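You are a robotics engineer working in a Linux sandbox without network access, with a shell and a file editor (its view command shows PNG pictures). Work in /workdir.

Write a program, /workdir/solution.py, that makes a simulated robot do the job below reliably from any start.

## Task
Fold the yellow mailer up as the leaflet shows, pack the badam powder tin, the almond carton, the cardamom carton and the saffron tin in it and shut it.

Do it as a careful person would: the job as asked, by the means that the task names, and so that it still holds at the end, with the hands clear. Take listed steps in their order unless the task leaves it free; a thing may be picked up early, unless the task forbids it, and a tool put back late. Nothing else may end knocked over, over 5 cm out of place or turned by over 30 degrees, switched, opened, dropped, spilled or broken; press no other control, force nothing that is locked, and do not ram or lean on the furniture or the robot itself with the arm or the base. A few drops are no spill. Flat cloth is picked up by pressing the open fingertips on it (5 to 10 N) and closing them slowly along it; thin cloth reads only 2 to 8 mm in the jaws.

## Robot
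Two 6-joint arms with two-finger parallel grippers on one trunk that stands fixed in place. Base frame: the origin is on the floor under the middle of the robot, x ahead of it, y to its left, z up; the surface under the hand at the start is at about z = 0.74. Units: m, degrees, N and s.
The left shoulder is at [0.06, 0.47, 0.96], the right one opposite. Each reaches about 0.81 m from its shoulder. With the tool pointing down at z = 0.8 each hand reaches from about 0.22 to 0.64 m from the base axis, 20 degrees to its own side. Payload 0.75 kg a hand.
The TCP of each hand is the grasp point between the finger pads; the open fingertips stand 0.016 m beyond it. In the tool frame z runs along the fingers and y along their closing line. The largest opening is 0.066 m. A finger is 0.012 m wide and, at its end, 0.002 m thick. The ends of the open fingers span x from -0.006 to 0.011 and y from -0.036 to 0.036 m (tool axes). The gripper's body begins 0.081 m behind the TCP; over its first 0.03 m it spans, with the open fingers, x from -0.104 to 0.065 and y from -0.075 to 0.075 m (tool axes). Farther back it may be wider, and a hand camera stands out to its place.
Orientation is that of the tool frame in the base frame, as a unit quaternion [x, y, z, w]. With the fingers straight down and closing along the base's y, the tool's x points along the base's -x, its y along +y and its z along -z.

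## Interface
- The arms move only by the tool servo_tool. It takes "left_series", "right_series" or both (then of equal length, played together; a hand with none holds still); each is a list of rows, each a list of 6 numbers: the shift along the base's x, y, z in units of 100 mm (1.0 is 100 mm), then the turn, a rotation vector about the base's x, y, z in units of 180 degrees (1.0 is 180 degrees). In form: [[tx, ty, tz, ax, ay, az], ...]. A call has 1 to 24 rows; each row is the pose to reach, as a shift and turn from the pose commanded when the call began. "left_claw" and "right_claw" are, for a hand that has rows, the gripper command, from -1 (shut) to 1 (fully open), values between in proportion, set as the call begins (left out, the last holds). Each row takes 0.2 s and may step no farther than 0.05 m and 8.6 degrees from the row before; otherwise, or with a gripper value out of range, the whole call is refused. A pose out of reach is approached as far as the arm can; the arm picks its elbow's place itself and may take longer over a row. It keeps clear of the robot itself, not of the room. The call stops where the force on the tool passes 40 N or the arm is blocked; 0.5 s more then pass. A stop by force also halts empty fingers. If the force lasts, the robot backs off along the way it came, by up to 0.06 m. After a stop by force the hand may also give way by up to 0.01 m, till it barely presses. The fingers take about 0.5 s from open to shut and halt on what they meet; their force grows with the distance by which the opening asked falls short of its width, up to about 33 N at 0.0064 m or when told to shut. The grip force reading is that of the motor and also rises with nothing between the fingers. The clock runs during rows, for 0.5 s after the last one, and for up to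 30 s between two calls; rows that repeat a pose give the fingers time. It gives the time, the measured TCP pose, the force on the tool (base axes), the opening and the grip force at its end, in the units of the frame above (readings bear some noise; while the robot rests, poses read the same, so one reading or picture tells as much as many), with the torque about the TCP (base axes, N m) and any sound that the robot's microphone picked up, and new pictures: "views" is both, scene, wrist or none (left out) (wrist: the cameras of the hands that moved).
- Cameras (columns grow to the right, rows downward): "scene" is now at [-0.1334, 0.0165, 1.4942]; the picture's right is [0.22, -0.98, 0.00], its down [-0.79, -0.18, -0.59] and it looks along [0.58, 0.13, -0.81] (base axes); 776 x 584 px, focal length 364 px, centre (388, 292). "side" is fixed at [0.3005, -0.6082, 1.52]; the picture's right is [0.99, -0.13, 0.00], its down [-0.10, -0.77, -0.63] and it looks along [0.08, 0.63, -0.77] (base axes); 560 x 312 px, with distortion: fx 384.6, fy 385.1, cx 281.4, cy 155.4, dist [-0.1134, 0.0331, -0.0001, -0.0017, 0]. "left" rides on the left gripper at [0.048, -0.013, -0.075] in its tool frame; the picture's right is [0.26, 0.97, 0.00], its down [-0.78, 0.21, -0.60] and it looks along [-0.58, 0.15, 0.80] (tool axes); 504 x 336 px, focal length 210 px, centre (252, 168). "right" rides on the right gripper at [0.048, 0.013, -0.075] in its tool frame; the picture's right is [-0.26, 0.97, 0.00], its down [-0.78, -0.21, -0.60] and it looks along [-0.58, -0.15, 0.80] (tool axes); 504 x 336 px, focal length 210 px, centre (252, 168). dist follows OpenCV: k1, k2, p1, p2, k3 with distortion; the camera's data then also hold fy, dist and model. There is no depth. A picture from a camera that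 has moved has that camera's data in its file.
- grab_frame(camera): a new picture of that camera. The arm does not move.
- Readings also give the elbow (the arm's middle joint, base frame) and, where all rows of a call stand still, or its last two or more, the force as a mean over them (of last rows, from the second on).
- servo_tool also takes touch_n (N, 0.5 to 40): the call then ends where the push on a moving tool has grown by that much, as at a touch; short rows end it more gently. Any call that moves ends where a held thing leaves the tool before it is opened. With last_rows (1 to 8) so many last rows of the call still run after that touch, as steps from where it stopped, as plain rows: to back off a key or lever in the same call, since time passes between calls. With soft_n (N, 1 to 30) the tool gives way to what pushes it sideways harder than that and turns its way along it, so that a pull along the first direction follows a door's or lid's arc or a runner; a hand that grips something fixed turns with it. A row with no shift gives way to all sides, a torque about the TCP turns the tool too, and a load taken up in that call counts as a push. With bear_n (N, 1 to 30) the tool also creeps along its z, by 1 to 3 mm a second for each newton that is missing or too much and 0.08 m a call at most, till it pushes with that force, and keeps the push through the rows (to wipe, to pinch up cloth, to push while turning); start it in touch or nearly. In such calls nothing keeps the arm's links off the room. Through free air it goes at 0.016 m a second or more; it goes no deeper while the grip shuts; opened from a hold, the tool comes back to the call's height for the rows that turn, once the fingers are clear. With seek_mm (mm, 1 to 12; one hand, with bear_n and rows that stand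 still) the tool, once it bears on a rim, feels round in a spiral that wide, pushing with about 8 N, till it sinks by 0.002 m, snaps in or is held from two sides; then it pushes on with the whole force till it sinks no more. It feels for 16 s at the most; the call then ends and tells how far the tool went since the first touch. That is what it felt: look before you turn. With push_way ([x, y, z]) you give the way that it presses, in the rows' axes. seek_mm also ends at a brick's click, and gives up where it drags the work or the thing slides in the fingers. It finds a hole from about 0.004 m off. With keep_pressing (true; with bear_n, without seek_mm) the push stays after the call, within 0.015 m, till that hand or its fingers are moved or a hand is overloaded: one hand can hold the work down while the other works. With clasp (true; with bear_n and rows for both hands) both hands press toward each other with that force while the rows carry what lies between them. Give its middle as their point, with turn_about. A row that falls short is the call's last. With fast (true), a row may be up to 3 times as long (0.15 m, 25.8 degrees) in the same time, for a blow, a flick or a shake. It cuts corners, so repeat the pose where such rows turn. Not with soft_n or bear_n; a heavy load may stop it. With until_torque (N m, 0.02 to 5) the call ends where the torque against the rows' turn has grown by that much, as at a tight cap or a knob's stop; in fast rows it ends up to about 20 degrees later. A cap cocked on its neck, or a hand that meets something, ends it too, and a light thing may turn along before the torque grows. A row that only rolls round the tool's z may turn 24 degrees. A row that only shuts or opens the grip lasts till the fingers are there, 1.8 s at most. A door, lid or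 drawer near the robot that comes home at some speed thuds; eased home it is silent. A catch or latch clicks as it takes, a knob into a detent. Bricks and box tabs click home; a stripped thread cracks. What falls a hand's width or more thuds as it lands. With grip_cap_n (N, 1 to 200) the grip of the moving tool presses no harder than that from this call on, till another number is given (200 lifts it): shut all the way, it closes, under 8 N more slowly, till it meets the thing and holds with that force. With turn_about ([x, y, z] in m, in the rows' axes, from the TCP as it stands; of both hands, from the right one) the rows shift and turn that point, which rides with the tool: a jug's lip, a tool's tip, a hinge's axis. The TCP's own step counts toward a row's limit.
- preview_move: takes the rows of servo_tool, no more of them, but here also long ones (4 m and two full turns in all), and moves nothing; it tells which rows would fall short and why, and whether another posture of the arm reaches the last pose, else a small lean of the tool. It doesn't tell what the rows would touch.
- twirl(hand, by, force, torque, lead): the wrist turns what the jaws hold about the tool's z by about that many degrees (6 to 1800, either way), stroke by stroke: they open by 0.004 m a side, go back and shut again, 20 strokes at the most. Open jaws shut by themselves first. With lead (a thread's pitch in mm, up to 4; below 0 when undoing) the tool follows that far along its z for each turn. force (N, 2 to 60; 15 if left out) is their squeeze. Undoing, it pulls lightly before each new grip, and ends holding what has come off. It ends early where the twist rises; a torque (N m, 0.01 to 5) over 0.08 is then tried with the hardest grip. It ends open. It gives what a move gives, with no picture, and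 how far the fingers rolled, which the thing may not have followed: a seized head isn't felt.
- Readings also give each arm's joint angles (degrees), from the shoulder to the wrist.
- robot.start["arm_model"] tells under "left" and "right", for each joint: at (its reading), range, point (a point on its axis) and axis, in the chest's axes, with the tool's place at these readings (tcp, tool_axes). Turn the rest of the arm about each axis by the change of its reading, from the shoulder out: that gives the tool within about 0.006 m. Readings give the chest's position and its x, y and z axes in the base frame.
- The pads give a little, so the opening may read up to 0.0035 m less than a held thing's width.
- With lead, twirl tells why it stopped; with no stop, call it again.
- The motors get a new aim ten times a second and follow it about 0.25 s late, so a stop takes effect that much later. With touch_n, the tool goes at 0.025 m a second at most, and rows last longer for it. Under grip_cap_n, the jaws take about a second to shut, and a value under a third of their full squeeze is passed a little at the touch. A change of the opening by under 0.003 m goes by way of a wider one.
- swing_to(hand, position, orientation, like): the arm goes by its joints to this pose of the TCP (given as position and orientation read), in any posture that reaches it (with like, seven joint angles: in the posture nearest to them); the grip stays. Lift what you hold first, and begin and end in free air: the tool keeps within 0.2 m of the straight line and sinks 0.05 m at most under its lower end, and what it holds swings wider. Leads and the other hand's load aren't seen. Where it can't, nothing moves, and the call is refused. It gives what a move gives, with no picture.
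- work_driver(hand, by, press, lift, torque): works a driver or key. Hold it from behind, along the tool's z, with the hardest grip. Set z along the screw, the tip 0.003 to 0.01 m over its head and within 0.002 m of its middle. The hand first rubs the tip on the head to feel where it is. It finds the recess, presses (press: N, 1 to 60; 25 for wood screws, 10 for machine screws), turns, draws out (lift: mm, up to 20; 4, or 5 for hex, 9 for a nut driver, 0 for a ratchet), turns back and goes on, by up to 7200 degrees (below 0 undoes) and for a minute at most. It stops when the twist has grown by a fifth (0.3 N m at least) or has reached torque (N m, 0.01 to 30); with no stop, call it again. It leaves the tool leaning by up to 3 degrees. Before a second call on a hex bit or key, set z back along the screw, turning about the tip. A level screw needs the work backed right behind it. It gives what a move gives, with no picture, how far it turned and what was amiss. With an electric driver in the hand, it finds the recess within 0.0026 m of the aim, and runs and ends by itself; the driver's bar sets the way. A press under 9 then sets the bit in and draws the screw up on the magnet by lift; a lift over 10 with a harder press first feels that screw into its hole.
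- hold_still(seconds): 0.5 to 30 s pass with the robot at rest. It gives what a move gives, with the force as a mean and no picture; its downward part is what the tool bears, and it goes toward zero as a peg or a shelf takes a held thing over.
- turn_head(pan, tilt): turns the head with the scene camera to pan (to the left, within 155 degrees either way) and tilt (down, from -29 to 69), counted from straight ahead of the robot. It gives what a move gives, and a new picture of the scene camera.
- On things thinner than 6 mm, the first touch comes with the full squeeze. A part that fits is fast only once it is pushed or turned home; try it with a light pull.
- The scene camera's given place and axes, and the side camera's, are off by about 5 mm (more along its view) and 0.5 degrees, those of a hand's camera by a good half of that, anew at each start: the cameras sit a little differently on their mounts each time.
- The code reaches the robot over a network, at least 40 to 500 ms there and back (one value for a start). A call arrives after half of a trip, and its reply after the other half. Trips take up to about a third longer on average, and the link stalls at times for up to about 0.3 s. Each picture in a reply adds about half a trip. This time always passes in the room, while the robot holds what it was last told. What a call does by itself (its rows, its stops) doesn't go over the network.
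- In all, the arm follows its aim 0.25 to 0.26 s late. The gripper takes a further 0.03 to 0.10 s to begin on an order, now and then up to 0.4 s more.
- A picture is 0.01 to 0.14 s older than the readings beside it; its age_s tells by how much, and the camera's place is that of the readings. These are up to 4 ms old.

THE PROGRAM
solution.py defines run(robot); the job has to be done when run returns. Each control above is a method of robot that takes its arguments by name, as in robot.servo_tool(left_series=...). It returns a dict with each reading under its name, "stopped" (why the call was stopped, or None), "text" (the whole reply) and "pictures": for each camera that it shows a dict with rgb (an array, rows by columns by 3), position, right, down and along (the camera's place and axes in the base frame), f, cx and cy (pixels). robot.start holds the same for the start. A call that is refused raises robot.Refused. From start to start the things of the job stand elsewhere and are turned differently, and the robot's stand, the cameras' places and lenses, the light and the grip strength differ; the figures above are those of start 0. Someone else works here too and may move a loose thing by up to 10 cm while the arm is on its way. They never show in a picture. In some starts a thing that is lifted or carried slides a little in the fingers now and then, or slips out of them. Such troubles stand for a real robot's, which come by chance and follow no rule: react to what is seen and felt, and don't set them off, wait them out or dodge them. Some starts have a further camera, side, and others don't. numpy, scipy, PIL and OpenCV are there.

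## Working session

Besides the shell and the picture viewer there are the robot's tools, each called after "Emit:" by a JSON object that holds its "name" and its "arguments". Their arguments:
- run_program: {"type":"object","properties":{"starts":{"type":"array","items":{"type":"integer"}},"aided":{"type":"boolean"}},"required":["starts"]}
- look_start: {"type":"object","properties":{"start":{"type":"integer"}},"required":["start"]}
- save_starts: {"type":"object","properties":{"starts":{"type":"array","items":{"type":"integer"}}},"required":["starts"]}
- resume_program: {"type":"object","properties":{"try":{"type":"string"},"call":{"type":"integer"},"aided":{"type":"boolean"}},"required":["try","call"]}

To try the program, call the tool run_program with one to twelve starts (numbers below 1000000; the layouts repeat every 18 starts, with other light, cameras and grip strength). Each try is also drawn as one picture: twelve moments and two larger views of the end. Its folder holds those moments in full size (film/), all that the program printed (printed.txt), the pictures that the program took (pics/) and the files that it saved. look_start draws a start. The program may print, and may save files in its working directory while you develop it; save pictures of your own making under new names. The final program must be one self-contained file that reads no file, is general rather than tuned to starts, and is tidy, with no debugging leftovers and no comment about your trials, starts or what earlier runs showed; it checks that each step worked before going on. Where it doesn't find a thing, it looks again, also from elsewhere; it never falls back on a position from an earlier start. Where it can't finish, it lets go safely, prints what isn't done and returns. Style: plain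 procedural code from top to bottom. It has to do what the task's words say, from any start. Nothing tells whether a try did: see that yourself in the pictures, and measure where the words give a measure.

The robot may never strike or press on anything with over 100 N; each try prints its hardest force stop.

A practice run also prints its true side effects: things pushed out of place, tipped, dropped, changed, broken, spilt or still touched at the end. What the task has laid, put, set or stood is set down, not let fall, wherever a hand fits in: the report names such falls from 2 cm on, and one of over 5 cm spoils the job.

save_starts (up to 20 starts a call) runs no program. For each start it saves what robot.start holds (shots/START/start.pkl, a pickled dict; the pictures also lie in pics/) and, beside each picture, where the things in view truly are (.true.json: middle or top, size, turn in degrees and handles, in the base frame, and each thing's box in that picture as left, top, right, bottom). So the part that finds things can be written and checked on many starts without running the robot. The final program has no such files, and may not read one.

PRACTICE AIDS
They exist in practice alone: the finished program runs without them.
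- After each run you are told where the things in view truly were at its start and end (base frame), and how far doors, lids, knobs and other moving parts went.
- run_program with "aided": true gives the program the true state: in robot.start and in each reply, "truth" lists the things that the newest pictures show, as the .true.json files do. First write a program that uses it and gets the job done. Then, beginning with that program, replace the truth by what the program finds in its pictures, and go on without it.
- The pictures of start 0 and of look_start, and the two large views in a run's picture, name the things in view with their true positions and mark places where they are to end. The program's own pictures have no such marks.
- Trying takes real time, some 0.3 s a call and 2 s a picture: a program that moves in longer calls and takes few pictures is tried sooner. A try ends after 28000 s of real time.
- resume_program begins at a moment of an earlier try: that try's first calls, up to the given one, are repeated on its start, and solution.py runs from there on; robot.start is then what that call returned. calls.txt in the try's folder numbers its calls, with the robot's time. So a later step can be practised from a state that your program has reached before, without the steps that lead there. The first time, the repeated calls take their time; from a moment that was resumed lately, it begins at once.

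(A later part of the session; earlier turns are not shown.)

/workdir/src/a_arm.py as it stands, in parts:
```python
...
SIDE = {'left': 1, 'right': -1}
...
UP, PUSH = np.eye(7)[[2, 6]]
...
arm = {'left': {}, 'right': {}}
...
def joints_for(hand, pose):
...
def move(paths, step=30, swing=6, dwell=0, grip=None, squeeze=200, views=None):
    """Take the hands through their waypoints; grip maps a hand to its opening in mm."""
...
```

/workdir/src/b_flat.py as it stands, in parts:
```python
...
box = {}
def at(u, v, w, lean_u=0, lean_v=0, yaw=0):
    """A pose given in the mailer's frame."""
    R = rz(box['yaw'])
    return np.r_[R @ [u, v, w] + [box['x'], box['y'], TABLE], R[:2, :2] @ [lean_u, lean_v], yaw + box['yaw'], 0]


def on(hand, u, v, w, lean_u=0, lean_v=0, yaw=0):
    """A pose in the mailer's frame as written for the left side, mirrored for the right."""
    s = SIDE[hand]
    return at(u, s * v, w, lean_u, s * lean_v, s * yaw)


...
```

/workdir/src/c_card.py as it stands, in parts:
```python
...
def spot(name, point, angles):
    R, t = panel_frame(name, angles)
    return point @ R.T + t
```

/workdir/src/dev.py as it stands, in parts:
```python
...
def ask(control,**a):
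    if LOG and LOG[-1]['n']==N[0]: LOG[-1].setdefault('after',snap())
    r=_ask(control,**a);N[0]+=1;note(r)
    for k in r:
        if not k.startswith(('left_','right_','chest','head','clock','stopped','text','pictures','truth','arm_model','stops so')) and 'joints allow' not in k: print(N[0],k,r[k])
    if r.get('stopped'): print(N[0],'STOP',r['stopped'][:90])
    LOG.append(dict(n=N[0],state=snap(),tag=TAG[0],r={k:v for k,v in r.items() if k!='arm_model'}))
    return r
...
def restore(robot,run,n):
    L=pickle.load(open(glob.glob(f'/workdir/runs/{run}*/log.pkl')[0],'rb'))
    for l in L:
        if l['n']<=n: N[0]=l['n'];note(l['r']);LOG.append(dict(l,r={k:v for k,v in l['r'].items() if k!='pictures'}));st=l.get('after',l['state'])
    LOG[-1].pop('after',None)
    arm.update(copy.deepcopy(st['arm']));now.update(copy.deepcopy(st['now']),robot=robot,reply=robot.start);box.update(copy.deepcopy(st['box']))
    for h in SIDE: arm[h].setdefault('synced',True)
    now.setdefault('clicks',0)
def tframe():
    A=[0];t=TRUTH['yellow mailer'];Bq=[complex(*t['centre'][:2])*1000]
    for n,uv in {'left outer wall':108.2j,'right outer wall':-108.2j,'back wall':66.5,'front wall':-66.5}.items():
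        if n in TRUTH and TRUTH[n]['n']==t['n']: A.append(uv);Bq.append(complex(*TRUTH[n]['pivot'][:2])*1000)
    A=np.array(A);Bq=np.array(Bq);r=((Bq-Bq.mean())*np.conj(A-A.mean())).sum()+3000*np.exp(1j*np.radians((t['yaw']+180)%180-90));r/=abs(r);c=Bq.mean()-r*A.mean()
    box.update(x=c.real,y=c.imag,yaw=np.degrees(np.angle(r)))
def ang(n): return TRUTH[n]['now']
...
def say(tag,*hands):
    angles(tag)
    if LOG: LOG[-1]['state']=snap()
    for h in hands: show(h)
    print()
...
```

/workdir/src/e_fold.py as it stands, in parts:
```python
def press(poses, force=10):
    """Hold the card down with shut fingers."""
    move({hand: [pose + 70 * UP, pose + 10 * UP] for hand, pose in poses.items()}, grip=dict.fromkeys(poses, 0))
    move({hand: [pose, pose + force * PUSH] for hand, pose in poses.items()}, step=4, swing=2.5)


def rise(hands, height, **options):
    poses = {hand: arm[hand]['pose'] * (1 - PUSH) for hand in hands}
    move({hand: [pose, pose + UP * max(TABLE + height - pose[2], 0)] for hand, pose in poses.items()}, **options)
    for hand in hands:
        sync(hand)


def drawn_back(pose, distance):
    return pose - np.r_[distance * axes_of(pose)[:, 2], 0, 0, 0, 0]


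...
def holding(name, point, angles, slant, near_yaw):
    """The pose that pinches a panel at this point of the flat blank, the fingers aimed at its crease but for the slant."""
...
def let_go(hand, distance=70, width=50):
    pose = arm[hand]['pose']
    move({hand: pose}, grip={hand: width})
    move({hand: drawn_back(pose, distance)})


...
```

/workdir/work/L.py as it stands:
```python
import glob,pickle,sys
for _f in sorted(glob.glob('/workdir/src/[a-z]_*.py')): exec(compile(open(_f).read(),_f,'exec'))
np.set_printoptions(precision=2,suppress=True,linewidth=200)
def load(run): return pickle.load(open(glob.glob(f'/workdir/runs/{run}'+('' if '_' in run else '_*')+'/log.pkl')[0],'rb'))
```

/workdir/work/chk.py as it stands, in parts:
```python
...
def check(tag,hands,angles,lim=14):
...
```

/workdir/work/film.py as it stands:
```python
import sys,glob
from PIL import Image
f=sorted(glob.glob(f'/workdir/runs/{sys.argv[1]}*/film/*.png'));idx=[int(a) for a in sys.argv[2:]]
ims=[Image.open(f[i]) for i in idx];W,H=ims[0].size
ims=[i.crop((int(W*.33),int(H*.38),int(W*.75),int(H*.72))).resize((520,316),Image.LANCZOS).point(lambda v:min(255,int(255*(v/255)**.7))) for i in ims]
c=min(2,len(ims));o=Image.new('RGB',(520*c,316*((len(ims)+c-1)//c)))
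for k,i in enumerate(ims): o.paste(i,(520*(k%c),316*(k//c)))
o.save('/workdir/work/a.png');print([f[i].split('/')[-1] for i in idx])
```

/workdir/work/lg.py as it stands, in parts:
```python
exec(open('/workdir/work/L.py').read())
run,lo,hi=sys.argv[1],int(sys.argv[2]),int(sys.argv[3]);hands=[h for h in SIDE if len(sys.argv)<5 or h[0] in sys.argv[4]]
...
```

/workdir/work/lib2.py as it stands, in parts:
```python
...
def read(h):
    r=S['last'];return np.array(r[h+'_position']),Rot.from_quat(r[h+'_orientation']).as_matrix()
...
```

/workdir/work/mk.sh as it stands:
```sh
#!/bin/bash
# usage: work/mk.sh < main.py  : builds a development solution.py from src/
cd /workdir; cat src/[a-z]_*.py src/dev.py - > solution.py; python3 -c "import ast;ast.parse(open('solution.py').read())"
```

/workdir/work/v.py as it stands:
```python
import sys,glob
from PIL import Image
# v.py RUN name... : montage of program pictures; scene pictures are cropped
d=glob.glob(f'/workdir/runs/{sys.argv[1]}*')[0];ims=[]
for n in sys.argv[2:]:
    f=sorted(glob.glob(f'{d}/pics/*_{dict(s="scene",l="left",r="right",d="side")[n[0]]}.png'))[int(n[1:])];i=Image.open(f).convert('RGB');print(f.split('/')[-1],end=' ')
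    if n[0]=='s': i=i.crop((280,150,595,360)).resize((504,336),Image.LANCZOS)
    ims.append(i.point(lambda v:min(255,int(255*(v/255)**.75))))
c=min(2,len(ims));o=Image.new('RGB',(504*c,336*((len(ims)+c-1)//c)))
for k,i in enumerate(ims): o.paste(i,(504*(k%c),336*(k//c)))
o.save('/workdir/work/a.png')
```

```bash
cd /workdir; cat > src/g_lid.py <<'E'
def by_flap(angle):
    return holding('tuck flap', (285, 64), {'back wall': 87, 'tuck flap': angle}, 57, 90 - 0.9 * angle)


def by_wing(hand, lid, angle):
    wing, s = hand + ' lid wing', SIDE[hand]
    return holding(wing, (216, 138 * s), {'back wall': 87, 'lid': lid, wing: angle}, -52 * s, s * (angle - 90))


def on_flap(lid, flap, lean_u, lean_v=0, gap=2):
    return at(*spot('tuck flap', np.array([290, -35, -gap]), {'back wall': 90, 'lid': lid, 'tuck flap': flap}), lean_u, lean_v, -90)


def on_lid(lid, v, gap=1):
    return at(*spot('lid', np.array([240, v, -gap]), {'back wall': 90, 'lid': lid}), 0, -30, -90)


def on_wall_top(hand):
    return on(hand, -5, 105.5, 66, 0, -40, 0)


def crease_flap():
    press({'right': on_wall_top('right')}, 12)
    move({'left': [drawn_back(by_flap(0), 110), drawn_back(by_flap(0), 50)]}, grip={'left': 50})
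    move({'left': by_flap(0)}, step=10)
    move({'left': by_flap(0)}, grip={'left': 0})
    say('flap', 'left')
    move({'left': [by_flap(angle) for angle in np.linspace(0, 122, 9)]}, step=10, swing=5)
    say('folded', 'left', 'right')
    ask('hold_still', seconds=10)
    move({'left': [by_flap(angle) for angle in np.linspace(122, 66, 4)]}, step=10, swing=5)
    let_go('left', 80, 30)
    rise(['right'], 150, views='both')
    say('rest')


def tuck_wings():
    first = {hand: by_wing(hand, 0, 0) for hand in SIDE}
    move({hand: [on(hand, 0, 230, 200, 0, -30, -90), drawn_back(first[hand], 60)] for hand in SIDE}, grip=dict.fromkeys(SIDE, 40))
    move(first, step=8)
    move(first, grip=dict.fromkeys(SIDE, 0))
    say('wings', *SIDE)
    move({hand: [by_wing(hand, 0, angle) for angle in np.linspace(0, 92, 8)] for hand in SIDE}, step=8, swing=4)
    move({hand: [by_wing(hand, lid, 92) for lid in np.linspace(0, 43, 6)] for hand in SIDE}, step=8, swing=4, views='both')
    say('swung', *SIDE)
    leave_wing('left')
    move({'left': [on('left', -20, 170, 220, 10, -25, -90), on_lid(40, 55, 45), on_lid(40, 55, 12)]}, grip={'left': 0})
    move({'left': on_lid(41, 55)}, step=4)
    say('on lid', 'left')
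    leave_wing('right')
    move({'left': [on_lid(lid, 55) for lid in (48, 55, 63)]}, step=6)
    say('pressed', 'left')
    ask('hold_still', seconds=10)
    move({'left': [on_lid(50, 55), on_lid(35, 55, 20), on('left', -40, 170, 220, 10, -25, -90)]}, step=15, views='both')
    say('rest')


def leave_wing(hand):
    pose = arm[hand]['pose']
    move({hand: pose}, grip={hand: 16})
    move({hand: [drawn_back(pose, 35), on(hand, -60, 170, 140, 55, -5, -20)]}, step=15)


def shut_lid():
    move({'right': on('right', 0, 200, 130, 10, -30, 0)})
    press({'right': on_wall_top('right')}, 12)
    move({'left': [at(-70, 60, 220, 20, -10, -90), on_flap(46, 62, 20, -10, 40), on_flap(46, 62, 20, -10, 12)]})
    move({'left': [on_flap(46, 62, 22, -10), on_flap(48, 82, 30, -5), on_flap(53, 104, 36), on_flap(62, 110, 40)]}, step=5, views='both')
    say('aimed', 'left', 'right')
    move({'left': on_flap(75, 106, 42)}, step=4)
    say('in', 'left')
    move({'left': [on_flap(75, 90, 42, 0, 6), on_flap(75, 90, 42, 0, 25) + 20 * UP, on_lid(70, 0, 45)]}, step=10)
    say('left', 'left')
    move({'left': [on_lid(lid, 0) for lid in (68, 75, 83, 90)] + [on_lid(90, 0) + 12 * PUSH]}, step=5, swing=3)
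    say('down', 'left')
    ask('hold_still', seconds=15)
    rise(SIDE, 150, views='both')
    ask('hold_still', seconds=15)
    say('rest')


E
cat > work/t.py <<'E'
exec(open('work/L.py').read());exec(open('work/chk.py').read())
box.update(x=436)
A={'front wall':86,'back wall':87};A.update({f'{h} {e}':90 for h in SIDE for e in('front ear','back ear','outer wall','wall top','inner wall')})
H=on_wall_top('right')
for a in (0,40,80,122):
    p=by_flap(a);print(joints_for('left',p)[3:].round(),end=' ');check(a,{'left':(p,3),'right':(H+5*UP,0)},dict(A,**{'tuck flap':a}))
for lid,w in ((0,0),(0,45),(0,92),(43,92)):
    check((lid,w),{h:(by_wing(h,lid,w),3) for h in SIDE},dict(A,**{'tuck flap':68,'lid':lid,'left lid wing':w,'right lid wing':w}))
A.update({'left lid wing':90,'right lid wing':90,'back wall':90})
check('lid',{'left':(on_lid(41,55),0),'right':(by_wing('right',43,92),16)},dict(A,**{'tuck flap':68,'lid':40}))
for a in ((46, 62, 22, -10),(48, 82, 30, -5),(53, 104, 36),(62, 110, 40),(75, 106, 42)):
    p=on_flap(*a);print(joints_for('left',p)[3:].round(),end=' ');check(a,{'left':(p,0),'right':(H+5*UP,0)},dict(A,**{'tuck flap':a[1],'lid':a[0]}))
check('lid',{'left':(on_lid(90,0),0),'right':(H+5*UP,0)},dict(A,**{'tuck flap':90,'lid':90}))
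E
python3 work/t.py
work/mk.sh <<'E'
def main(robot):
    restore(robot,'061',334);tframe();say('go')
    move({'right': on('right', 0, 200, 130, 10, -30, 0)})
    crease_flap();tframe();tuck_wings();tframe();shut_lid()
E
```

```text
[62. 61. 91.] 0 l.fing-tf:0 r.brk-rlw:5
[92. 33. 27.] 40 l.fing-tf:0 r.brk-rlw:5
[149.  47. -60.] 80 l.fing-tf:0 r.brk-rlw:5
[ 154.   80. -103.] 122 l.fing-tf:0 l.rail-llw:12 r.brk-rlw:5
(0, 0) l.fing-llw:0 r.fing-rlw:0
(0, 45) l.fing-llw:0 r.fing-rlw:0
(0, 92) l.fing-tf:2 l.fing-llw:0 r.fing-tf:2 r.fing-rlw:0 HANDS 28 rail rail
(43, 92) l.fing-tf:2 l.fing-llw:0 r.fing-tf:2 r.fing-rlw:0 HANDS 28 rail rail
lid l.fing-lid:-1 l.fing-tf:-1 r.fing-tf:0
[-17.  59. -20.] (46, 62, 22, -10) l.fing-tf:1
[-29.  60. -12.] (48, 82, 30, -5) l.fing-tf:1
[-38.  63.  -6.] (53, 104, 36) l.fing-tf:1
[-44.  60.   1.] (62, 110, 40) l.fing-tf:1
[-49.  58.   7.] (75, 106, 42) l.fing-tf:0
lid l.fing-lid:-1
```

```bash
cd /workdir; sed -i 's/on(hand, -5, 105.5, 66, 0, -40, 0)/on(hand, -8, 105.5, 66, 6, -42, 0)/; s/(216, 138 \* s), {.back wall.: 87, .lid.: lid, wing: angle}, -52/(213, 138 * s), {'"'back wall'"': 87, '"'lid'"': lid, wing: angle}, -51/' src/g_lid.py; grep -n "213\|105.5" src/g_lid.py
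work/mk.sh <<'E'
def main(robot):
    restore(robot,'061',334);tframe();say('go')
    move({'right': on('right', 0, 200, 130, 10, -30, 0)})
    crease_flap();tframe();tuck_wings();tframe();shut_lid()
E
```

```text
7:    return holding(wing, (213, 138 * s), {'back wall': 87, 'lid': lid, wing: angle}, -51 * s, s * (angle - 90))
19:    return on(hand, -8, 105.5, 66, 6, -42, 0)
```

Emit:
{"name": "resume_program", "arguments": {"try": "061_start1", "call": 334, "aided": true}}

```text
start 1: the program ran to its end; ended at 961 s after 40 calls; force stops 0; side effects: none; picture: runs/064_start1/film.png
truly, at the start (base frame, m): yellow mailer middle [0.33, -0.029, 0.741], turned -90.0 degrees; badam powder tin middle [0.447, 0.238, 0.753], turned -17.0 degrees; yellow mailer inside top [0.334, -0.029, 0.743], turned -90.0 degrees; almond carton middle [0.295, 0.334, 0.75], turned -36.0 degrees; cardamom carton middle [0.445, -0.321, 0.749], turned 63.0 degrees; saffron tin middle [0.508, -0.227, 0.748], turned -90.0 degrees; yellow mailer left inner wall middle [0.331, 0.18, 0.741], turned to 0.0 degrees (shut 90.0, open 0.0); yellow mailer left wall top middle [0.331, 0.146, 0.741], turned to 0.0 degrees (shut 90.0, open 0.0); yellow mailer left outer wall middle [0.331, 0.111, 0.741], turned to 0.0 degrees (shut 90.0, open 0.0); yellow mailer left back ear middle [0.428, 0.105, 0.741], turned to 0.0 degrees (shut 90.0, open 0.0); yellow mailer right outer wall middle [0.33, -0.169, 0.741], turned to 0.0 degrees (shut 90.0, open 0.0); yellow mailer right wall top middle [0.33, -0.204, 0.741], turned to 0.0 degrees (shut 90.0, open 0.0); yellow mailer left front ear middle [0.234, 0.106, 0.741], turned to -0.0 degrees (shut 90.0, open 0.0); yellow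 mailer right front ear middle [0.233, -0.164, 0.741], turned to -0.0 degrees (shut 90.0, open 0.0); yellow mailer left lid wing middle [0.527, 0.091, 0.741], turned to 0.0 degrees (shut 90.0, open 0.0); yellow mailer right inner wall middle [0.33, -0.238, 0.741], turned to 0.0 degrees (shut 90.0, open 0.0)
truly, at the end (base frame, m): yellow mailer middle [0.395, 0.011, 0.741], turned -76.0 degrees; badam powder tin middle [0.424, 0.01, 0.756], turned -26.0 degrees; yellow mailer inside top [0.399, 0.012, 0.743], turned -76.0 degrees; almond carton middle [0.389, 0.071, 0.753], turned -173.0 degrees; cardamom carton middle [0.417, -0.052, 0.752], turned 13.0 degrees; saffron tin middle [0.365, -0.003, 0.751], turned -45.0 degrees; yellow mailer right lid wing middle [0.453, -0.089, 0.863], turned to 53.8 degrees (shut 90.0, open 0.0); yellow mailer tuck flap middle [0.4, 0.013, 0.935], turned to 61.0 degrees (shut 90.0, open 0.0); yellow mailer right wall top middle [0.42, -0.091, 0.804], turned to 91.9 degrees (shut 90.0, open 0.0); yellow mailer lid middle [0.444, 0.023, 0.867], turned to 18.9 degrees (shut 90.0, open 0.0); yellow mailer right outer wall middle [0.421, -0.094, 0.773], turned to 89.5 degrees (shut 90.0, open 0.0); yellow mailer right inner wall middle [0.419, -0.087, 0.773], turned to 87.4 degrees (shut 90.0, open 0.0); yellow mailer right front ear middle [0.382, -0.1, 0.774], turned to 89.5 degrees (shut 90.0, open 0.0); yellow mailer front wall middle [0.328, -0.005, 0.773], turned to 84.9 degrees (shut 90.0, open 0.0); yellow mailer right back ear middle [0.457, -0.082, 0.773], turned to 89.6 degrees (shut 90.0, open 0.0); yellow mailer left lid wing middle [0.4, 0.128, 0.863], turned to 50.8 degrees (shut 90.0, open 0.0)
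truly, parts that move: yellow mailer left inner wall turns from 90 (shut) to 0 (open) degrees: 0 at the start, 0 to 90 on the way, 89.5 at the end; yellow mailer left wall top turns from 90 (shut) to 0 (open) degrees: 0 at the start, 0 to 89.8 on the way, 89.8 at the end; yellow mailer left outer wall turns from 90 (shut) to 0 (open) degrees: 0 at the start, 0 to 89.5 on the way, 89.5 at the end; yellow mailer left back ear turns from 90 (shut) to 0 (open) degrees: 0 at the start, 0 to 89.5 on the way, 89.5 at the end; yellow mailer right outer wall turns from 90 (shut) to 0 (open) degrees: 0 at the start, 0 to 90.4 on the way, 89.5 at the end; yellow mailer right wall top turns from 90 (shut) to 0 (open) degrees: 0 at the start, 0 to 92.1 on the way, 91.9 at the end; yellow mailer left front ear turns from 90 (shut) to 0 (open) degrees: -0 at the start, -0 to 89.5 on the way, 89.5 at the end; yellow mailer right front ear turns from 90 (shut) to 0 (open) degrees: -0 at the start, -0 to 90 on the way, 89.5 at the end
334 go bw:86 fw:85 lbe:90 lfe:90 liw:90 low:90 lwt:90 rbe:90 rfe:90 riw:87 row:90 rwt:92 x:436 y:2 
340 flap  | l off 2 -1 3 F18 w1.8 
342 folded tf:120 | l off -1 -1 0 F13 w1.8 | r off 0 1 1 F27 w0.0 
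347 rest tf:67 yaw:-2 
351 wings  | l off 2 1 3 F15 w1.7 | r off 2 2 3 F18 w2.1 
354 swung llw:93 rlw:92 x:440 | l off 2 1 3 F6 w1.7 | r off 2 2 5 F9 w2.1 
358 on lid llw:86 l:41 x:438 | l off 5 0 5 F19 w0.2 
361 pressed bw:89 llw:79 l:27 rlw:79 x:387 y:-3 yaw:18 | l off 5 -1 7 F9 w0.2 
363 rest llw:51 l:22 rlw:54 x:385 
368 aimed x:383 y:8 | l off 0 -3 4 F7 w0.2 | r off -11 -5 -29 F3 w0.0 
369 in  | l off 0 -2 2 F25 w0.2 
370 left l:13 z:6 tilt:5 | l off 1 -3 1 F17 w0.2 
371 down x:397 y:14 z:0 yaw:14 tilt:0 | l off -4 8 -18 F13 w0.2 
374 rest l:19 tf:61 x:395 y:11
```

```bash
cd /workdir; python3 - <<'E'
exec(open('/workdir/work/L.py').read())
for l in load('064'):
    if 353<=l['n']<=361:
        T={t['name'].replace('yellow mailer ',''):t for t in l['r']['truth']}
        print(l['n'],T['yellow mailer']['centre'],T['yellow mailer']['yaw'],[(k,T[k]['now']) for k in('lid','tuck flap','left lid wing','right lid wing','back wall') if k in T])
E
python3 work/film.py 064 3 4 5 6
```

```text
353 [0.436, 0.002, 0.741] -92.0 [('lid', 0.5), ('tuck flap', 66.9), ('left lid wing', 91.9), ('right lid wing', 90.8)]
354 [0.44, 0.003, 0.742] -92.0 [('left lid wing', 92.8), ('right lid wing', 92.0)]
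355 [0.44, 0.003, 0.741] -92.0 [('left lid wing', 87.5), ('right lid wing', 92.0)]
356 [0.439, 0.003, 0.741] -91.0 [('lid', 40.9), ('tuck flap', 66.9), ('left lid wing', 86.5), ('right lid wing', 92.6)]
357 [0.439, 0.003, 0.741] -91.0 [('lid', 40.9), ('tuck flap', 66.9), ('left lid wing', 86.5), ('right lid wing', 92.7)]
358 [0.438, 0.003, 0.741] -91.0 [('lid', 40.9), ('tuck flap', 66.9), ('left lid wing', 86.5), ('right lid wing', 92.8)]
359 [0.436, 0.004, 0.741] -90.0 [('lid', 40.1), ('tuck flap', 66.9), ('left lid wing', 86.4), ('right lid wing', 86.3)]
360 [0.434, 0.004, 0.741] -90.0 [('lid', 39.5), ('tuck flap', 66.9), ('left lid wing', 86.3), ('right lid wing', 86.2)]
361 [0.387, -0.003, 0.741] -72.0 [('lid', 26.9), ('tuck flap', 66.9), ('left lid wing', 79.4), ('right lid wing', 79.1), ('back wall', 88.6)]
['03_852s.png', '04_873s.png', '05_873s.png', '06_903s.png']
```

View /workdir/work/a.png

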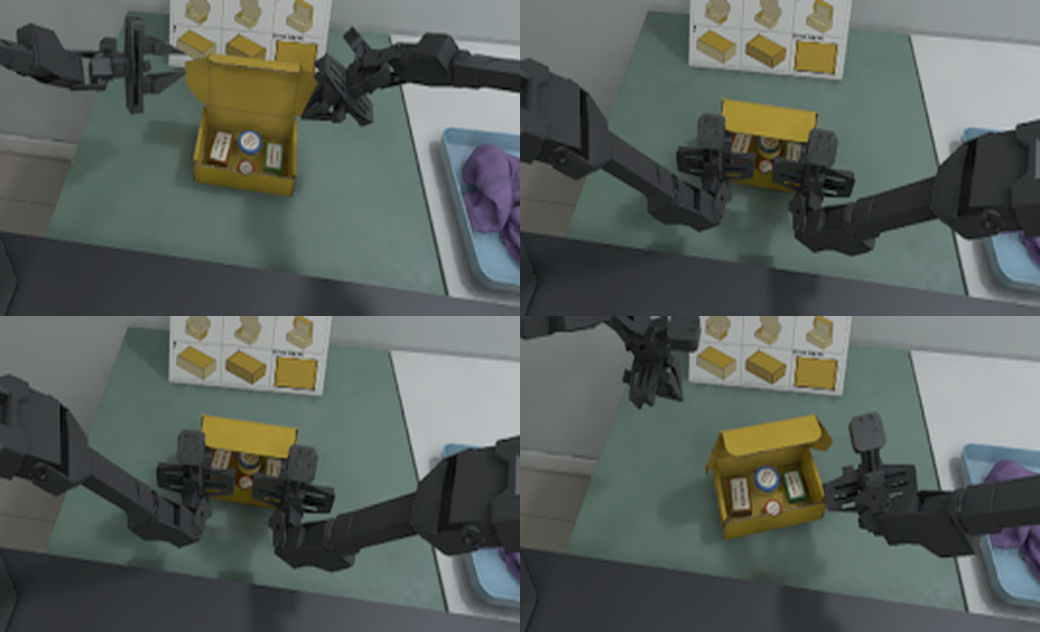

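```bash
cd /workdir; python3 - <<'E'
s=open('src/g_lid.py').read()
s=s.replace("np.array([290, -35, -gap]), {'back wall': 90, 'lid': lid, 'tuck flap': flap}), lean_u, lean_v, -90)","np.array([287, -60, -gap]), {'back wall': 90, 'lid': lid, 'tuck flap': flap}), lean_u, lean_v, 0)").replace("lean_v=0, gap=2","lean_v=0, gap=4")
s=s.replace('''def on_wall_top''','''def on_crease(lid, gap=1):
    return at(*spot('tuck flap', np.array([272, 50, -gap]), {'back wall': 90, 'lid': lid, 'tuck flap': 69}), 10, -25, -90)


def on_wall_top''')
a=s.index("    move({'left': [on('left', -20, 170, 220");b=s.index("def leave_wing")
s=s[:a]+'''    move({'left': [on('left', -20, 170, 220, 10, -25, -90), on_crease(40, 45), on_crease(40, 12)]}, grip={'left': 0})
    move({'left': on_crease(42)}, step=4)
    say('on lid', 'left')
    leave_wing('right')
    say('off', 'left')
    move({'right': on('right', -8, 190, 130, 10, -30, 0)})
    press({'right': on_wall_top('right')}, 14)
    say('held', 'right')
    move({'left': [on_crease(lid) for lid in (48, 55, 64)]}, step=6)
    say('pressed', 'left')
    ask('hold_still', seconds=10)
    move({'left': [on_crease(50), on_crease(35, 20), on('left', -40, 170, 220, 10, -25, -45)]}, step=15, views='both')
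    say('rest')


'''+s[b:]
s=s.replace('''    move({'right': on('right', 0, 200, 130, 10, -30, 0)})
    press({'right': on_wall_top('right')}, 12)
    move({'left': [at(-70, 60, 220, 20, -10, -90)''','''    move({'left': [at(-70, 60, 220, 20, -10, 0)''')
open('src/g_lid.py','w').write(s)
s=open('src/e_fold.py').read()
s=s.replace("[pose + 70 * UP, pose + 10 * UP]","[drawn_back(pose, 45) + 30 * UP, pose + 10 * UP]")
open('src/e_fold.py','w').write(s)
E
work/mk.sh <<'E'
def main(robot):
    restore(robot,'064',347);tframe();say('go')
    tuck_wings();tframe();shut_lid()
E
```

```text
(no output)
```

Emit:
{"name": "resume_program", "arguments": {"try": "064_start1", "call": 347, "aided": true}}

```text
start 1: the program ran to its end; ended at 964 s after 27 calls; force stops 0; side effects: gift box flap is still touched; picture: runs/065_start1/film.png
truly, at the start (base frame, m): yellow mailer middle [0.33, -0.029, 0.741], turned -90.0 degrees; badam powder tin middle [0.447, 0.238, 0.753], turned -17.0 degrees; yellow mailer inside top [0.334, -0.029, 0.743], turned -90.0 degrees; almond carton middle [0.295, 0.334, 0.75], turned -36.0 degrees; cardamom carton middle [0.445, -0.321, 0.749], turned 63.0 degrees; saffron tin middle [0.508, -0.227, 0.748], turned -90.0 degrees; yellow mailer left inner wall middle [0.331, 0.18, 0.741], turned to 0.0 degrees (shut 90.0, open 0.0); yellow mailer left wall top middle [0.331, 0.146, 0.741], turned to 0.0 degrees (shut 90.0, open 0.0); yellow mailer left outer wall middle [0.331, 0.111, 0.741], turned to 0.0 degrees (shut 90.0, open 0.0); yellow mailer left back ear middle [0.428, 0.105, 0.741], turned to 0.0 degrees (shut 90.0, open 0.0); yellow mailer right outer wall middle [0.33, -0.169, 0.741], turned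 to 0.0 degrees (shut 90.0, open 0.0); yellow mailer right wall top middle [0.33, -0.204, 0.741], turned to 0.0 degrees (shut 90.0, open 0.0); yellow mailer left front ear middle [0.234, 0.106, 0.741], turned to -0.0 degrees (shut 90.0, open 0.0); yellow mailer right front ear middle [0.233, -0.164, 0.741], turned to -0.0 degrees (shut 90.0, open 0.0); yellow mailer left lid wing middle [0.527, 0.091, 0.741], turned to 0.0 degrees (shut 90.0, open 0.0); yellow mailer right inner wall middle [0.33, -0.238, 0.741], turned to 0.0 degrees (shut 90.0, open 0.0)
truly, at the end (base frame, m): yellow mailer middle [0.458, 0.033, 0.799], turned -86.0 degrees; badam powder tin middle [0.482, 0.024, 0.816], turned -38.0 degrees; yellow mailer inside top [0.462, 0.032, 0.801], turned -86.0 degrees; almond carton middle [0.461, 0.088, 0.821], turned 175.0 degrees; cardamom carton middle [0.466, -0.033, 0.8], turned 1.0 degrees; saffron tin middle [0.424, 0.026, 0.803], turned -57.0 degrees; yellow mailer right lid wing middle [0.492, -0.096, 0.914], turned to 53.6 degrees (shut 90.0, open 0.0); yellow mailer right wall top middle [0.455, -0.081, 0.844], turned to 92.1 degrees (shut 90.0, open 0.0); yellow mailer front wall middle [0.385, 0.025, 0.818], turned to 85.1 degrees (shut 90.0, open 0.0); yellow mailer right outer wall middle [0.46, -0.08, 0.813], turned to 89.5 degrees (shut 90.0, open 0.0); yellow mailer right front ear middle [0.421, -0.078, 0.808], turned to 89.5 degrees (shut 90.0, open 0.0); yellow mailer right inner wall middle [0.46, -0.073, 0.814], turned to 87.3 degrees (shut 90.0, open 0.0); yellow mailer lid middle [0.504, 0.014, 0.934], turned to 9.9 degrees (shut 90.0, open 0.0); yellow mailer tuck flap middle [0.462, 0.0, 1.005], turned to 57.0 degrees (shut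 90.0, open 0.0); yellow mailer right back ear middle [0.499, -0.075, 0.821], turned to 89.5 degrees (shut 90.0, open 0.0); yellow mailer left wall top middle [0.442, 0.126, 0.877], turned to 89.1 degrees (shut 90.0, open 0.0)
truly, parts that move: yellow mailer left inner wall turns from 90 (shut) to 0 (open) degrees: 0 at the start, 0 to 90.3 on the way, 90.3 at the end; yellow mailer left wall top turns from 90 (shut) to 0 (open) degrees: 0 at the start, 0 to 89.5 on the way, 89.1 at the end; yellow mailer left outer wall turns from 90 (shut) to 0 (open) degrees: 0 at the start, 0 to 89.5 on the way, 89.5 at the end; yellow mailer left back ear turns from 90 (shut) to 0 (open) degrees: 0 at the start, 0 to 89.5 on the way, 89.5 at the end; yellow mailer right outer wall turns from 90 (shut) to 0 (open) degrees: 0 at the start, 0 to 90.4 on the way, 89.5 at the end; yellow mailer right wall top turns from 90 (shut) to 0 (open) degrees: 0 at the start, 0 to 92.2 on the way, 92.1 at the end; yellow mailer left front ear turns from 90 (shut) to 0 (open) degrees: -0 at the start, -0 to 89.5 on the way, 89.5 at the end; yellow mailer right front ear turns from 90 (shut) to 0 (open) degrees: -0 at the start, -0 to 90 on the way, 89.5 at the end
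347 go bw:86 fw:85 lbe:90 lfe:90 liw:90 low:90 lwt:90 rbe:90 rfe:90 riw:87 row:90 rwt:92 tf:67 x:436 y:2 yaw:-2 
351 wings  | l off 3 1 3 F12 w1.5 | r off 3 2 4 F10 w1.9 
354 swung llw:93 rlw:92 x:440 | l off 2 0 3 F6 w1.5 | r off 1 2 5 F8 w1.9 
358 on lid llw:87 l:42 tf:68 | l off 3 -1 4 F6 w0.1 
360 off rlw:86 tf:71 | l off 3 -1 3 F5 w0.1 
363 held tf:74 | r off 1 3 1 F30 w0.0 
364 pressed llw:52 rlw:69 tf:72 | l off 2 -2 4 F6 w0.1 
366 rest bw:88 l:18 rlw:67 tf:69 y:4 
368 aimed  | l off 1 -3 4 F5 w0.1 | r off 2 4 1 F27 w0.0 
369 in  | l off 1 -2 5 F5 w0.1 
370 left l:6 rlw:54 | l off 0 -3 5 F16 w0.1 
371 down bw:85 l:18 | l off -10 10 -30 F7 w0.1 
374 rest l:10 tf:57 x:458 y:33 z:58 yaw:4 tilt:13
```

```bash
cd /workdir; cat > work/tl.py <<'E'
exec(open('/workdir/work/L.py').read())
for l in load(sys.argv[1]):
    if int(sys.argv[2])<=l['n']<=int(sys.argv[3]) and l['r'].get('truth'):
        T={t['name'].replace('yellow mailer ',''):t for t in l['r']['truth']};m=T.get('yellow mailer',{})
        print(l['n'],l['r'].get('clock'),m.get('centre'),m.get('yaw'),m.get('tilt'),*['%s:%s'%(a,t['now']) for k,t in T.items() for a in[''.join(w[0] for w in k.split())] if a in sys.argv[4:]])
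E
python3 work/tl.py 065 356 366 l tf llw rlw bw; python3 work/film.py 065 3 4 5 6
```

```text
356 876.8 [0.439, 0.003, 0.741] -91.0 0 rlw:92.2 tf:66.9 l:41.7 llw:86.6
357 881.8 [0.439, 0.003, 0.741] -91.0 0 rlw:92.4 tf:66.9 llw:86.6 l:41.7
358 883.1 [0.439, 0.003, 0.741] -91.0 0 rlw:92.4 tf:68.5 llw:86.6 l:41.8
359 884.5 [0.439, 0.003, 0.741] -91.0 0 rlw:86.5 tf:69.7 llw:86.6 l:41.7
360 886.9 [0.439, 0.003, 0.741] -91.0 0 tf:71.2 llw:86.6 l:41.7 rlw:86.5
361 889.6 [0.439, 0.003, 0.741] -91.0 0 tf:72.5 llw:86.6 l:41.8 rlw:86.5
362 891.4 [0.439, 0.003, 0.741] -91.0 0 rlw:86.6 tf:73.2 llw:86.6 l:41.8
363 893.8 [0.439, 0.003, 0.741] -91.0 0 rlw:86.9 tf:73.5 llw:86.6 l:41.8
364 896.3 [0.439, 0.003, 0.741] -91.0 0 rlw:69.4 tf:71.8 llw:51.5
365 906.9 [0.439, 0.004, 0.741] -91.0 0 rlw:69.9 tf:71.7 llw:51.5
366 910.6 [0.439, 0.004, 0.741] -91.0 0 rlw:67.3 l:18.1 bw:88.3 llw:51.4 tf:69.0
['03_873s.png', '04_873s.png', '05_911s.png', '06_911s.png']
```

View /workdir/work/a.png

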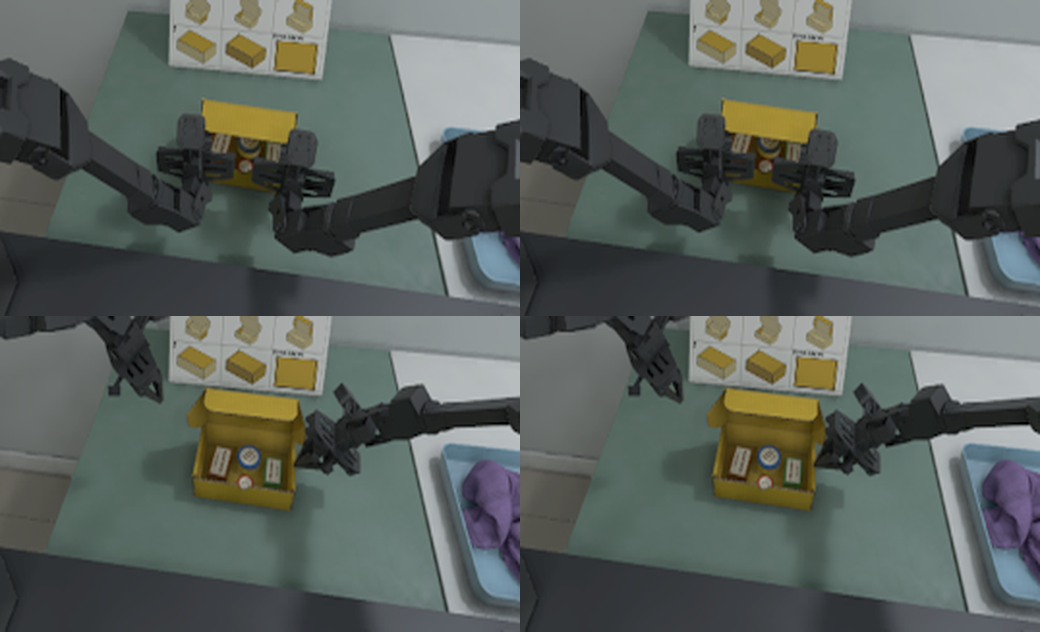

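```bash
cd /workdir; python3 - <<'E'
s=open('src/g_lid.py').read()
s=s.replace("def on_wall_top(hand):\n    return on(hand, -8, 105.5, 66, 6, -42, 0)","def on_wall_top(hand, u, v):\n    return on(hand, u, v, 66, 6, -42, 0)")
s=s.replace("on_wall_top('right')}, 12","on_wall_top('right', -8, 101)}, 12").replace("on_wall_top('right')}, 14","on_wall_top('right', 22, 105.5)}, 14")
s=s.replace('''    move({'left': [on_crease(lid) for lid in (48, 55, 64)]}, step=6)
    say('pressed', 'left')
''','''    for lid in (48, 55, 64):
        move({'left': on_crease(lid)}, step=6, views='both')
        say('pressed', 'left')
''')
open('src/g_lid.py','w').write(s)
E
work/mk.sh <<'E'
def main(robot):
    restore(robot,'064',347);tframe();say('go')
    tuck_wings();tframe()
    if ang('lid')>35: shut_lid()
E
```

```text
(no output)
```

Emit:
{"name": "resume_program", "arguments": {"try": "064_start1", "call": 347, "aided": true}}

```text
start 1: the program ran to its end; ended at 912 s after 21 calls; force stops 0; side effects: gift box right roll is still touched; gift box right dust is still touched; picture: runs/066_start1/film.png
truly, at the start (base frame, m): yellow mailer middle [0.33, -0.029, 0.741], turned -90.0 degrees; badam powder tin middle [0.447, 0.238, 0.753], turned -17.0 degrees; yellow mailer inside top [0.334, -0.029, 0.743], turned -90.0 degrees; almond carton middle [0.295, 0.334, 0.75], turned -36.0 degrees; cardamom carton middle [0.445, -0.321, 0.749], turned 63.0 degrees; saffron tin middle [0.508, -0.227, 0.748], turned -90.0 degrees; yellow mailer left inner wall middle [0.331, 0.18, 0.741], turned to 0.0 degrees (shut 90.0, open 0.0); yellow mailer left wall top middle [0.331, 0.146, 0.741], turned to 0.0 degrees (shut 90.0, open 0.0); yellow mailer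 left outer wall middle [0.331, 0.111, 0.741], turned to 0.0 degrees (shut 90.0, open 0.0); yellow mailer left back ear middle [0.428, 0.105, 0.741], turned to 0.0 degrees (shut 90.0, open 0.0); yellow mailer right outer wall middle [0.33, -0.169, 0.741], turned to 0.0 degrees (shut 90.0, open 0.0); yellow mailer right wall top middle [0.33, -0.204, 0.741], turned to 0.0 degrees (shut 90.0, open 0.0); yellow mailer left front ear middle [0.234, 0.106, 0.741], turned to -0.0 degrees (shut 90.0, open 0.0); yellow mailer right front ear middle [0.233, -0.164, 0.741], turned to -0.0 degrees (shut 90.0, open 0.0); yellow mailer left lid wing middle [0.527, 0.091, 0.741], turned to 0.0 degrees (shut 90.0, open 0.0); yellow mailer right inner wall middle [0.33, -0.238, 0.741], turned to 0.0 degrees (shut 90.0, open 0.0)
truly, at the end (base frame, m): yellow mailer middle [0.439, 0.003, 0.741], turned -91.0 degrees; badam powder tin middle [0.464, -0.004, 0.756], turned -42.0 degrees; yellow mailer inside top [0.443, 0.003, 0.743], turned -91.0 degrees; almond carton middle [0.449, 0.061, 0.753], turned 172.0 degrees; cardamom carton middle [0.442, -0.061, 0.752], turned -3.0 degrees; saffron tin middle [0.405, 0.0, 0.751], turned -62.0 degrees; yellow mailer right wall top middle [0.436, -0.101, 0.804], turned to 92.2 degrees (shut 90.0, open 0.0); yellow mailer right lid wing middle [0.465, -0.102, 0.862], turned to 71.8 degrees (shut 90.0, open 0.0); yellow mailer right outer wall middle [0.436, -0.105, 0.773], turned to 90.4 degrees (shut 90.0, open 0.0); yellow mailer right inner wall middle [0.436, -0.098, 0.773], turned to 87.2 degrees (shut 90.0, open 0.0); yellow mailer right front ear middle [0.397, -0.101, 0.774], turned to 90.0 degrees (shut 90.0, open 0.0); yellow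 mailer lid middle [0.49, 0.002, 0.867], turned to 17.9 degrees (shut 90.0, open 0.0); yellow mailer back wall middle [0.506, 0.002, 0.773], turned to 87.9 degrees (shut 90.0, open 0.0); yellow mailer left lid wing middle [0.474, 0.114, 0.863], turned to 51.5 degrees (shut 90.0, open 0.0); yellow mailer front wall middle [0.37, 0.005, 0.773], turned to 85.1 degrees (shut 90.0, open 0.0); yellow mailer tuck flap middle [0.444, 0.003, 0.932], turned to 68.0 degrees (shut 90.0, open 0.0)
truly, parts that move: yellow mailer left inner wall turns from 90 (shut) to 0 (open) degrees: 0 at the start, 0 to 89.9 on the way, 89.9 at the end; yellow mailer left wall top turns from 90 (shut) to 0 (open) degrees: 0 at the start, 0 to 89.5 on the way, 89.4 at the end; yellow mailer left outer wall turns from 90 (shut) to 0 (open) degrees: 0 at the start, 0 to 89.5 on the way, 89.5 at the end; yellow mailer left back ear turns from 90 (shut) to 0 (open) degrees: 0 at the start, 0 to 89.5 on the way, 89.5 at the end; yellow mailer right outer wall turns from 90 (shut) to 0 (open) degrees: 0 at the start, 0 to 90.4 on the way, 90.4 at the end; yellow mailer right wall top turns from 90 (shut) to 0 (open) degrees: 0 at the start, 0 to 92.2 on the way, 92.2 at the end; yellow mailer left front ear turns from 90 (shut) to 0 (open) degrees: -0 at the start, -0 to 89.5 on the way, 89.5 at the end; yellow mailer right front ear turns from 90 (shut) to 0 (open) degrees: -0 at the start, -0 to 90 on the way, 90 at the end
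347 go bw:86 fw:85 lbe:90 lfe:90 liw:90 low:90 lwt:90 rbe:90 rfe:90 riw:87 row:90 rwt:92 tf:67 x:436 y:2 yaw:-2 
351 wings  | l off 3 0 3 F17 w1.9 | r off 2 2 3 F9 w1.7 
354 swung llw:93 rlw:92 x:439 | l off 2 0 3 F7 w1.9 | r off 1 2 5 F10 w1.7 
358 on lid llw:86 l:42 tf:70 | l off 3 -1 4 F7 w0.0 
360 off rlw:86 tf:73 | l off 3 -1 3 F6 w0.0 
363 held bw:88 tf:75 | r off 2 3 1 F28 w0.0 
364 pressed tf:84 | l off 3 -2 2 F15 w0.0 
365 pressed tf:91 | l off 3 -2 3 F6 w0.0 
366 pressed l:21 rlw:73 tf:72 | l off 1 0 3 F6 w0.0 
368 rest llw:52 l:18 tf:68
```

```bash
cd /workdir; python3 work/tl.py 066 356 368 l tf llw rlw bw; ls runs/066_start1/pics; python3 work/v.py 066 s1 l1 s2 l2
```

```text
356 876.7 [0.438, 0.003, 0.741] -91.0 0 rlw:92.3 tf:66.9 l:41.7 llw:86.5
357 881.7 [0.438, 0.003, 0.741] -91.0 0 rlw:92.4 tf:66.9 llw:86.5 l:41.7
358 883.0 [0.438, 0.003, 0.741] -91.0 0 rlw:92.5 tf:70.3 llw:86.5 l:41.7
359 884.4 [0.439, 0.003, 0.741] -91.0 0 rlw:86.4 tf:71.5 llw:86.5 l:41.7
360 886.8 [0.439, 0.003, 0.741] -91.0 0 tf:72.7 llw:86.5 l:41.8 rlw:86.5
361 889.4 [0.439, 0.003, 0.741] -91.0 0 tf:73.8 llw:86.5 l:41.8 rlw:86.5
362 891.3 [0.439, 0.003, 0.741] -91.0 0 rlw:86.5 tf:74.5 llw:86.6 l:41.9 bw:87.8
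363 893.6 [0.439, 0.003, 0.741] -91.0 0 rlw:87.2 tf:74.9 llw:86.6 l:41.8 bw:87.8
364 894.8 [0.439, 0.003, 0.741] -91.0 0 rlw:87.7 tf:83.6 llw:86.8 l:43.0 bw:87.9
365 896.0 [0.439, 0.003, 0.741] -91.0 0 rlw:87.8 tf:91.3 llw:86.7 l:42.5
366 897.5 [0.439, 0.003, 0.741] -91.0 0 rlw:73.3 tf:71.7 l:21.1
367 908.1 [0.439, 0.003, 0.741] -91.0 0 rlw:73.4 tf:71.7 l:21.1
368 911.8 [0.439, 0.003, 0.741] -91.0 0 rlw:71.8 l:17.9 bw:87.9 llw:51.5 tf:68.0
425_right.json
425_right.png
425_scene.json
425_scene.png
432_left.json
432_left.png
432_right.json
432_right.png
432_scene.json
432_scene.png
442_left.json
442_left.png
442_scene.json
442_scene.png
443_left.json
443_left.png
443_scene.json
443_scene.png
444_left.json
444_left.png
444_scene.json
444_scene.png
446_left.json
446_left.png
446_scene.json
446_scene.png
432_scene.png 442_left.png 442_scene.png 443_left.png 
```

View /workdir/work/a.png

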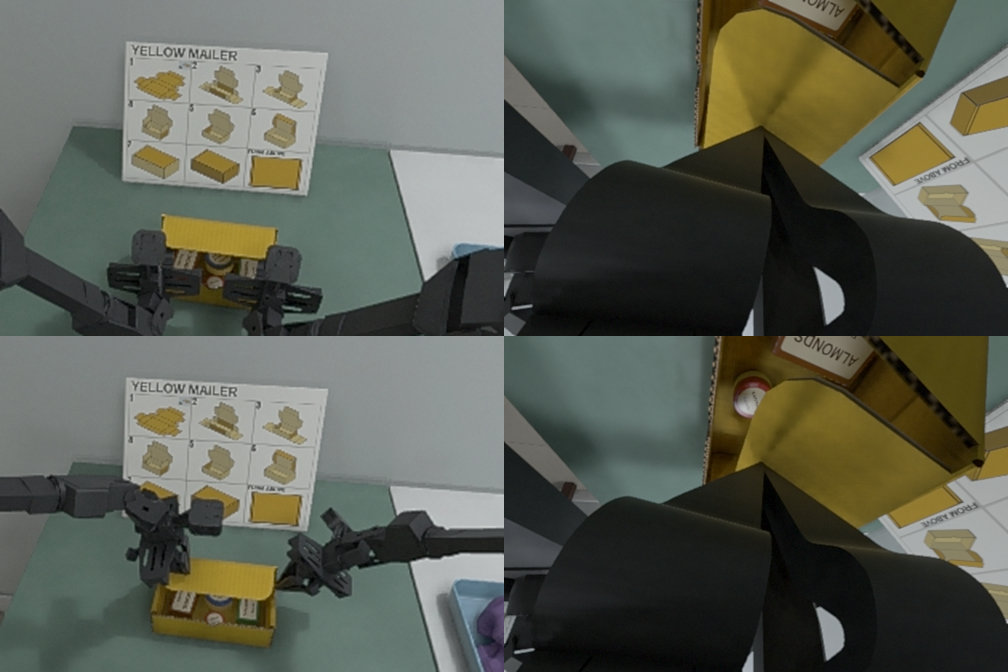

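```bash
cd /workdir
python3 - <<'E'
s=open('src/g_lid.py').read()
a=s.index("def on_flap");b=s.index("def on_wall_top")
s=s[:a]+'''def astride_crease(lid, flap, down_flap):
    """The pose of open fingers with the near tip this far down the tuck flap and the far tip on the lid."""
    angles = {'back wall': 88, 'lid': lid, 'tuck flap': flap}
    near = spot('tuck flap', np.array([259 + down_flap, 35, 0]), angles)
    line = spot('lid', np.linspace([180, 35, 0], [259, 35, 0], 200), angles)
    far = line[abs(np.linalg.norm(line - near, axis=1) - 58).argmin()]
    return at(*(near + far) / 2, np.degrees(np.arcsin((far - near)[2] / 58)), np.interp(lid, [42, 60], [-20, -5]), -90)


'''+s[b:]
a=s.index("    move({'left': [on('left', -20, 170, 220");b=s.index("def leave_wing")
s=s[:a]+'''

'''+s[b:]
s=s.replace("    leave_wing('left')\n","")
s=s[:s.index("def shut_lid")]+'''def shut_lid():
    leave_wing('left')
    first = astride_crease(43, 68, 35)
    move({'left': [on('left', -20, 170, 220, 10, -25, -90), first + 55 * UP, first + 15 * UP]}, grip={'left': 58})
    move({'left': first + 2 * PUSH}, step=4)
    say('on lid', 'left')
    leave_wing('right')
    say('off', 'left')
    move({'right': on('right', -8, 190, 130, 10, -30, 0)})
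    press({'right': on_wall_top('right', 22, 107)}, 14)
    say('held', 'right')
    for step in ((48, 85, 38), (54, 104, 40), (63, 108, 40), (74, 106, 38), (81, 94, 19), (87, 60, 9)):
        move({'left': astride_crease(*step) + 4 * PUSH}, step=5, swing=3, views='both')
        say(step, 'left')
    rise(['left'], 110, grip={'left': 58})
    say('up')
    press({'left': at(-45, 0, 66, 0, -25, -90)}, 12)
    say('down', 'left')
    ask('hold_still', seconds=15)
    rise(SIDE, 150, views='both')
    ask('hold_still', seconds=15)
    say('rest')


'''
open('src/g_lid.py','w').write(s)
E
cat > work/t.py <<'E'
exec(open('work/L.py').read());exec(open('work/chk.py').read())
box.update(x=436)
A={'front wall':86,'back wall':88};A.update({f'{h} {e}':90 for h in SIDE for e in('front ear','back ear','outer wall','wall top','inner wall','lid wing')})
H=on_wall_top('right',22,107)
for a in ((43,68,35),(48, 85, 38), (54, 104, 40), (63, 108, 40), (74, 106, 38), (81, 94, 19), (87, 60, 9)):
    p=astride_crease(*a);print(p[:5].round(),joints_for('left',p)[3:].round(),end=' ');check(a,{'left':(p,58),'right':(H+5*UP,0)},dict(A,**{'tuck flap':a[1] if a[0]<85 else 90,'lid':a[0]}))
E
python3 work/t.py
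work/mk.sh <<'E'
def main(robot):
    restore(robot,'064',347);tframe();say('go')
    tuck_wings();shut_lid()
E
```

```text
[414.  35. 885. -14. -19.] [ 24.  79. -52.] (43, 68, 35) l.fing-lid:-1 l.fing-tf:-1
[411.  35. 870.  -2. -15.] [ 13.  65. -47.] (48, 85, 38) l.fing-lid:-1 l.fing-tf:-1
[414.  35. 851.   6. -10.] [  2.  60. -40.] (54, 104, 40) l.fing-lid:-1 l.fing-tf:-0
[410.  35. 835.  14.  -5.] [-10.  56. -30.] (63, 108, 40) l.fing-lid:-0 l.fing-tf:-0
[405.  35. 818.  23.  -5.] [-23.  47. -18.] (74, 106, 38) l.fing-lid:-0 l.fing-tf:-0
[402.  35. 815.  10.  -5.] [ -6.  57. -33.] (81, 94, 19) l.fing-lid:-0 l.fing-tf:-0
[398.  35. 810.   3.  -5.] [  0.  63. -38.] (87, 60, 9) l.fing-lid:-0
```

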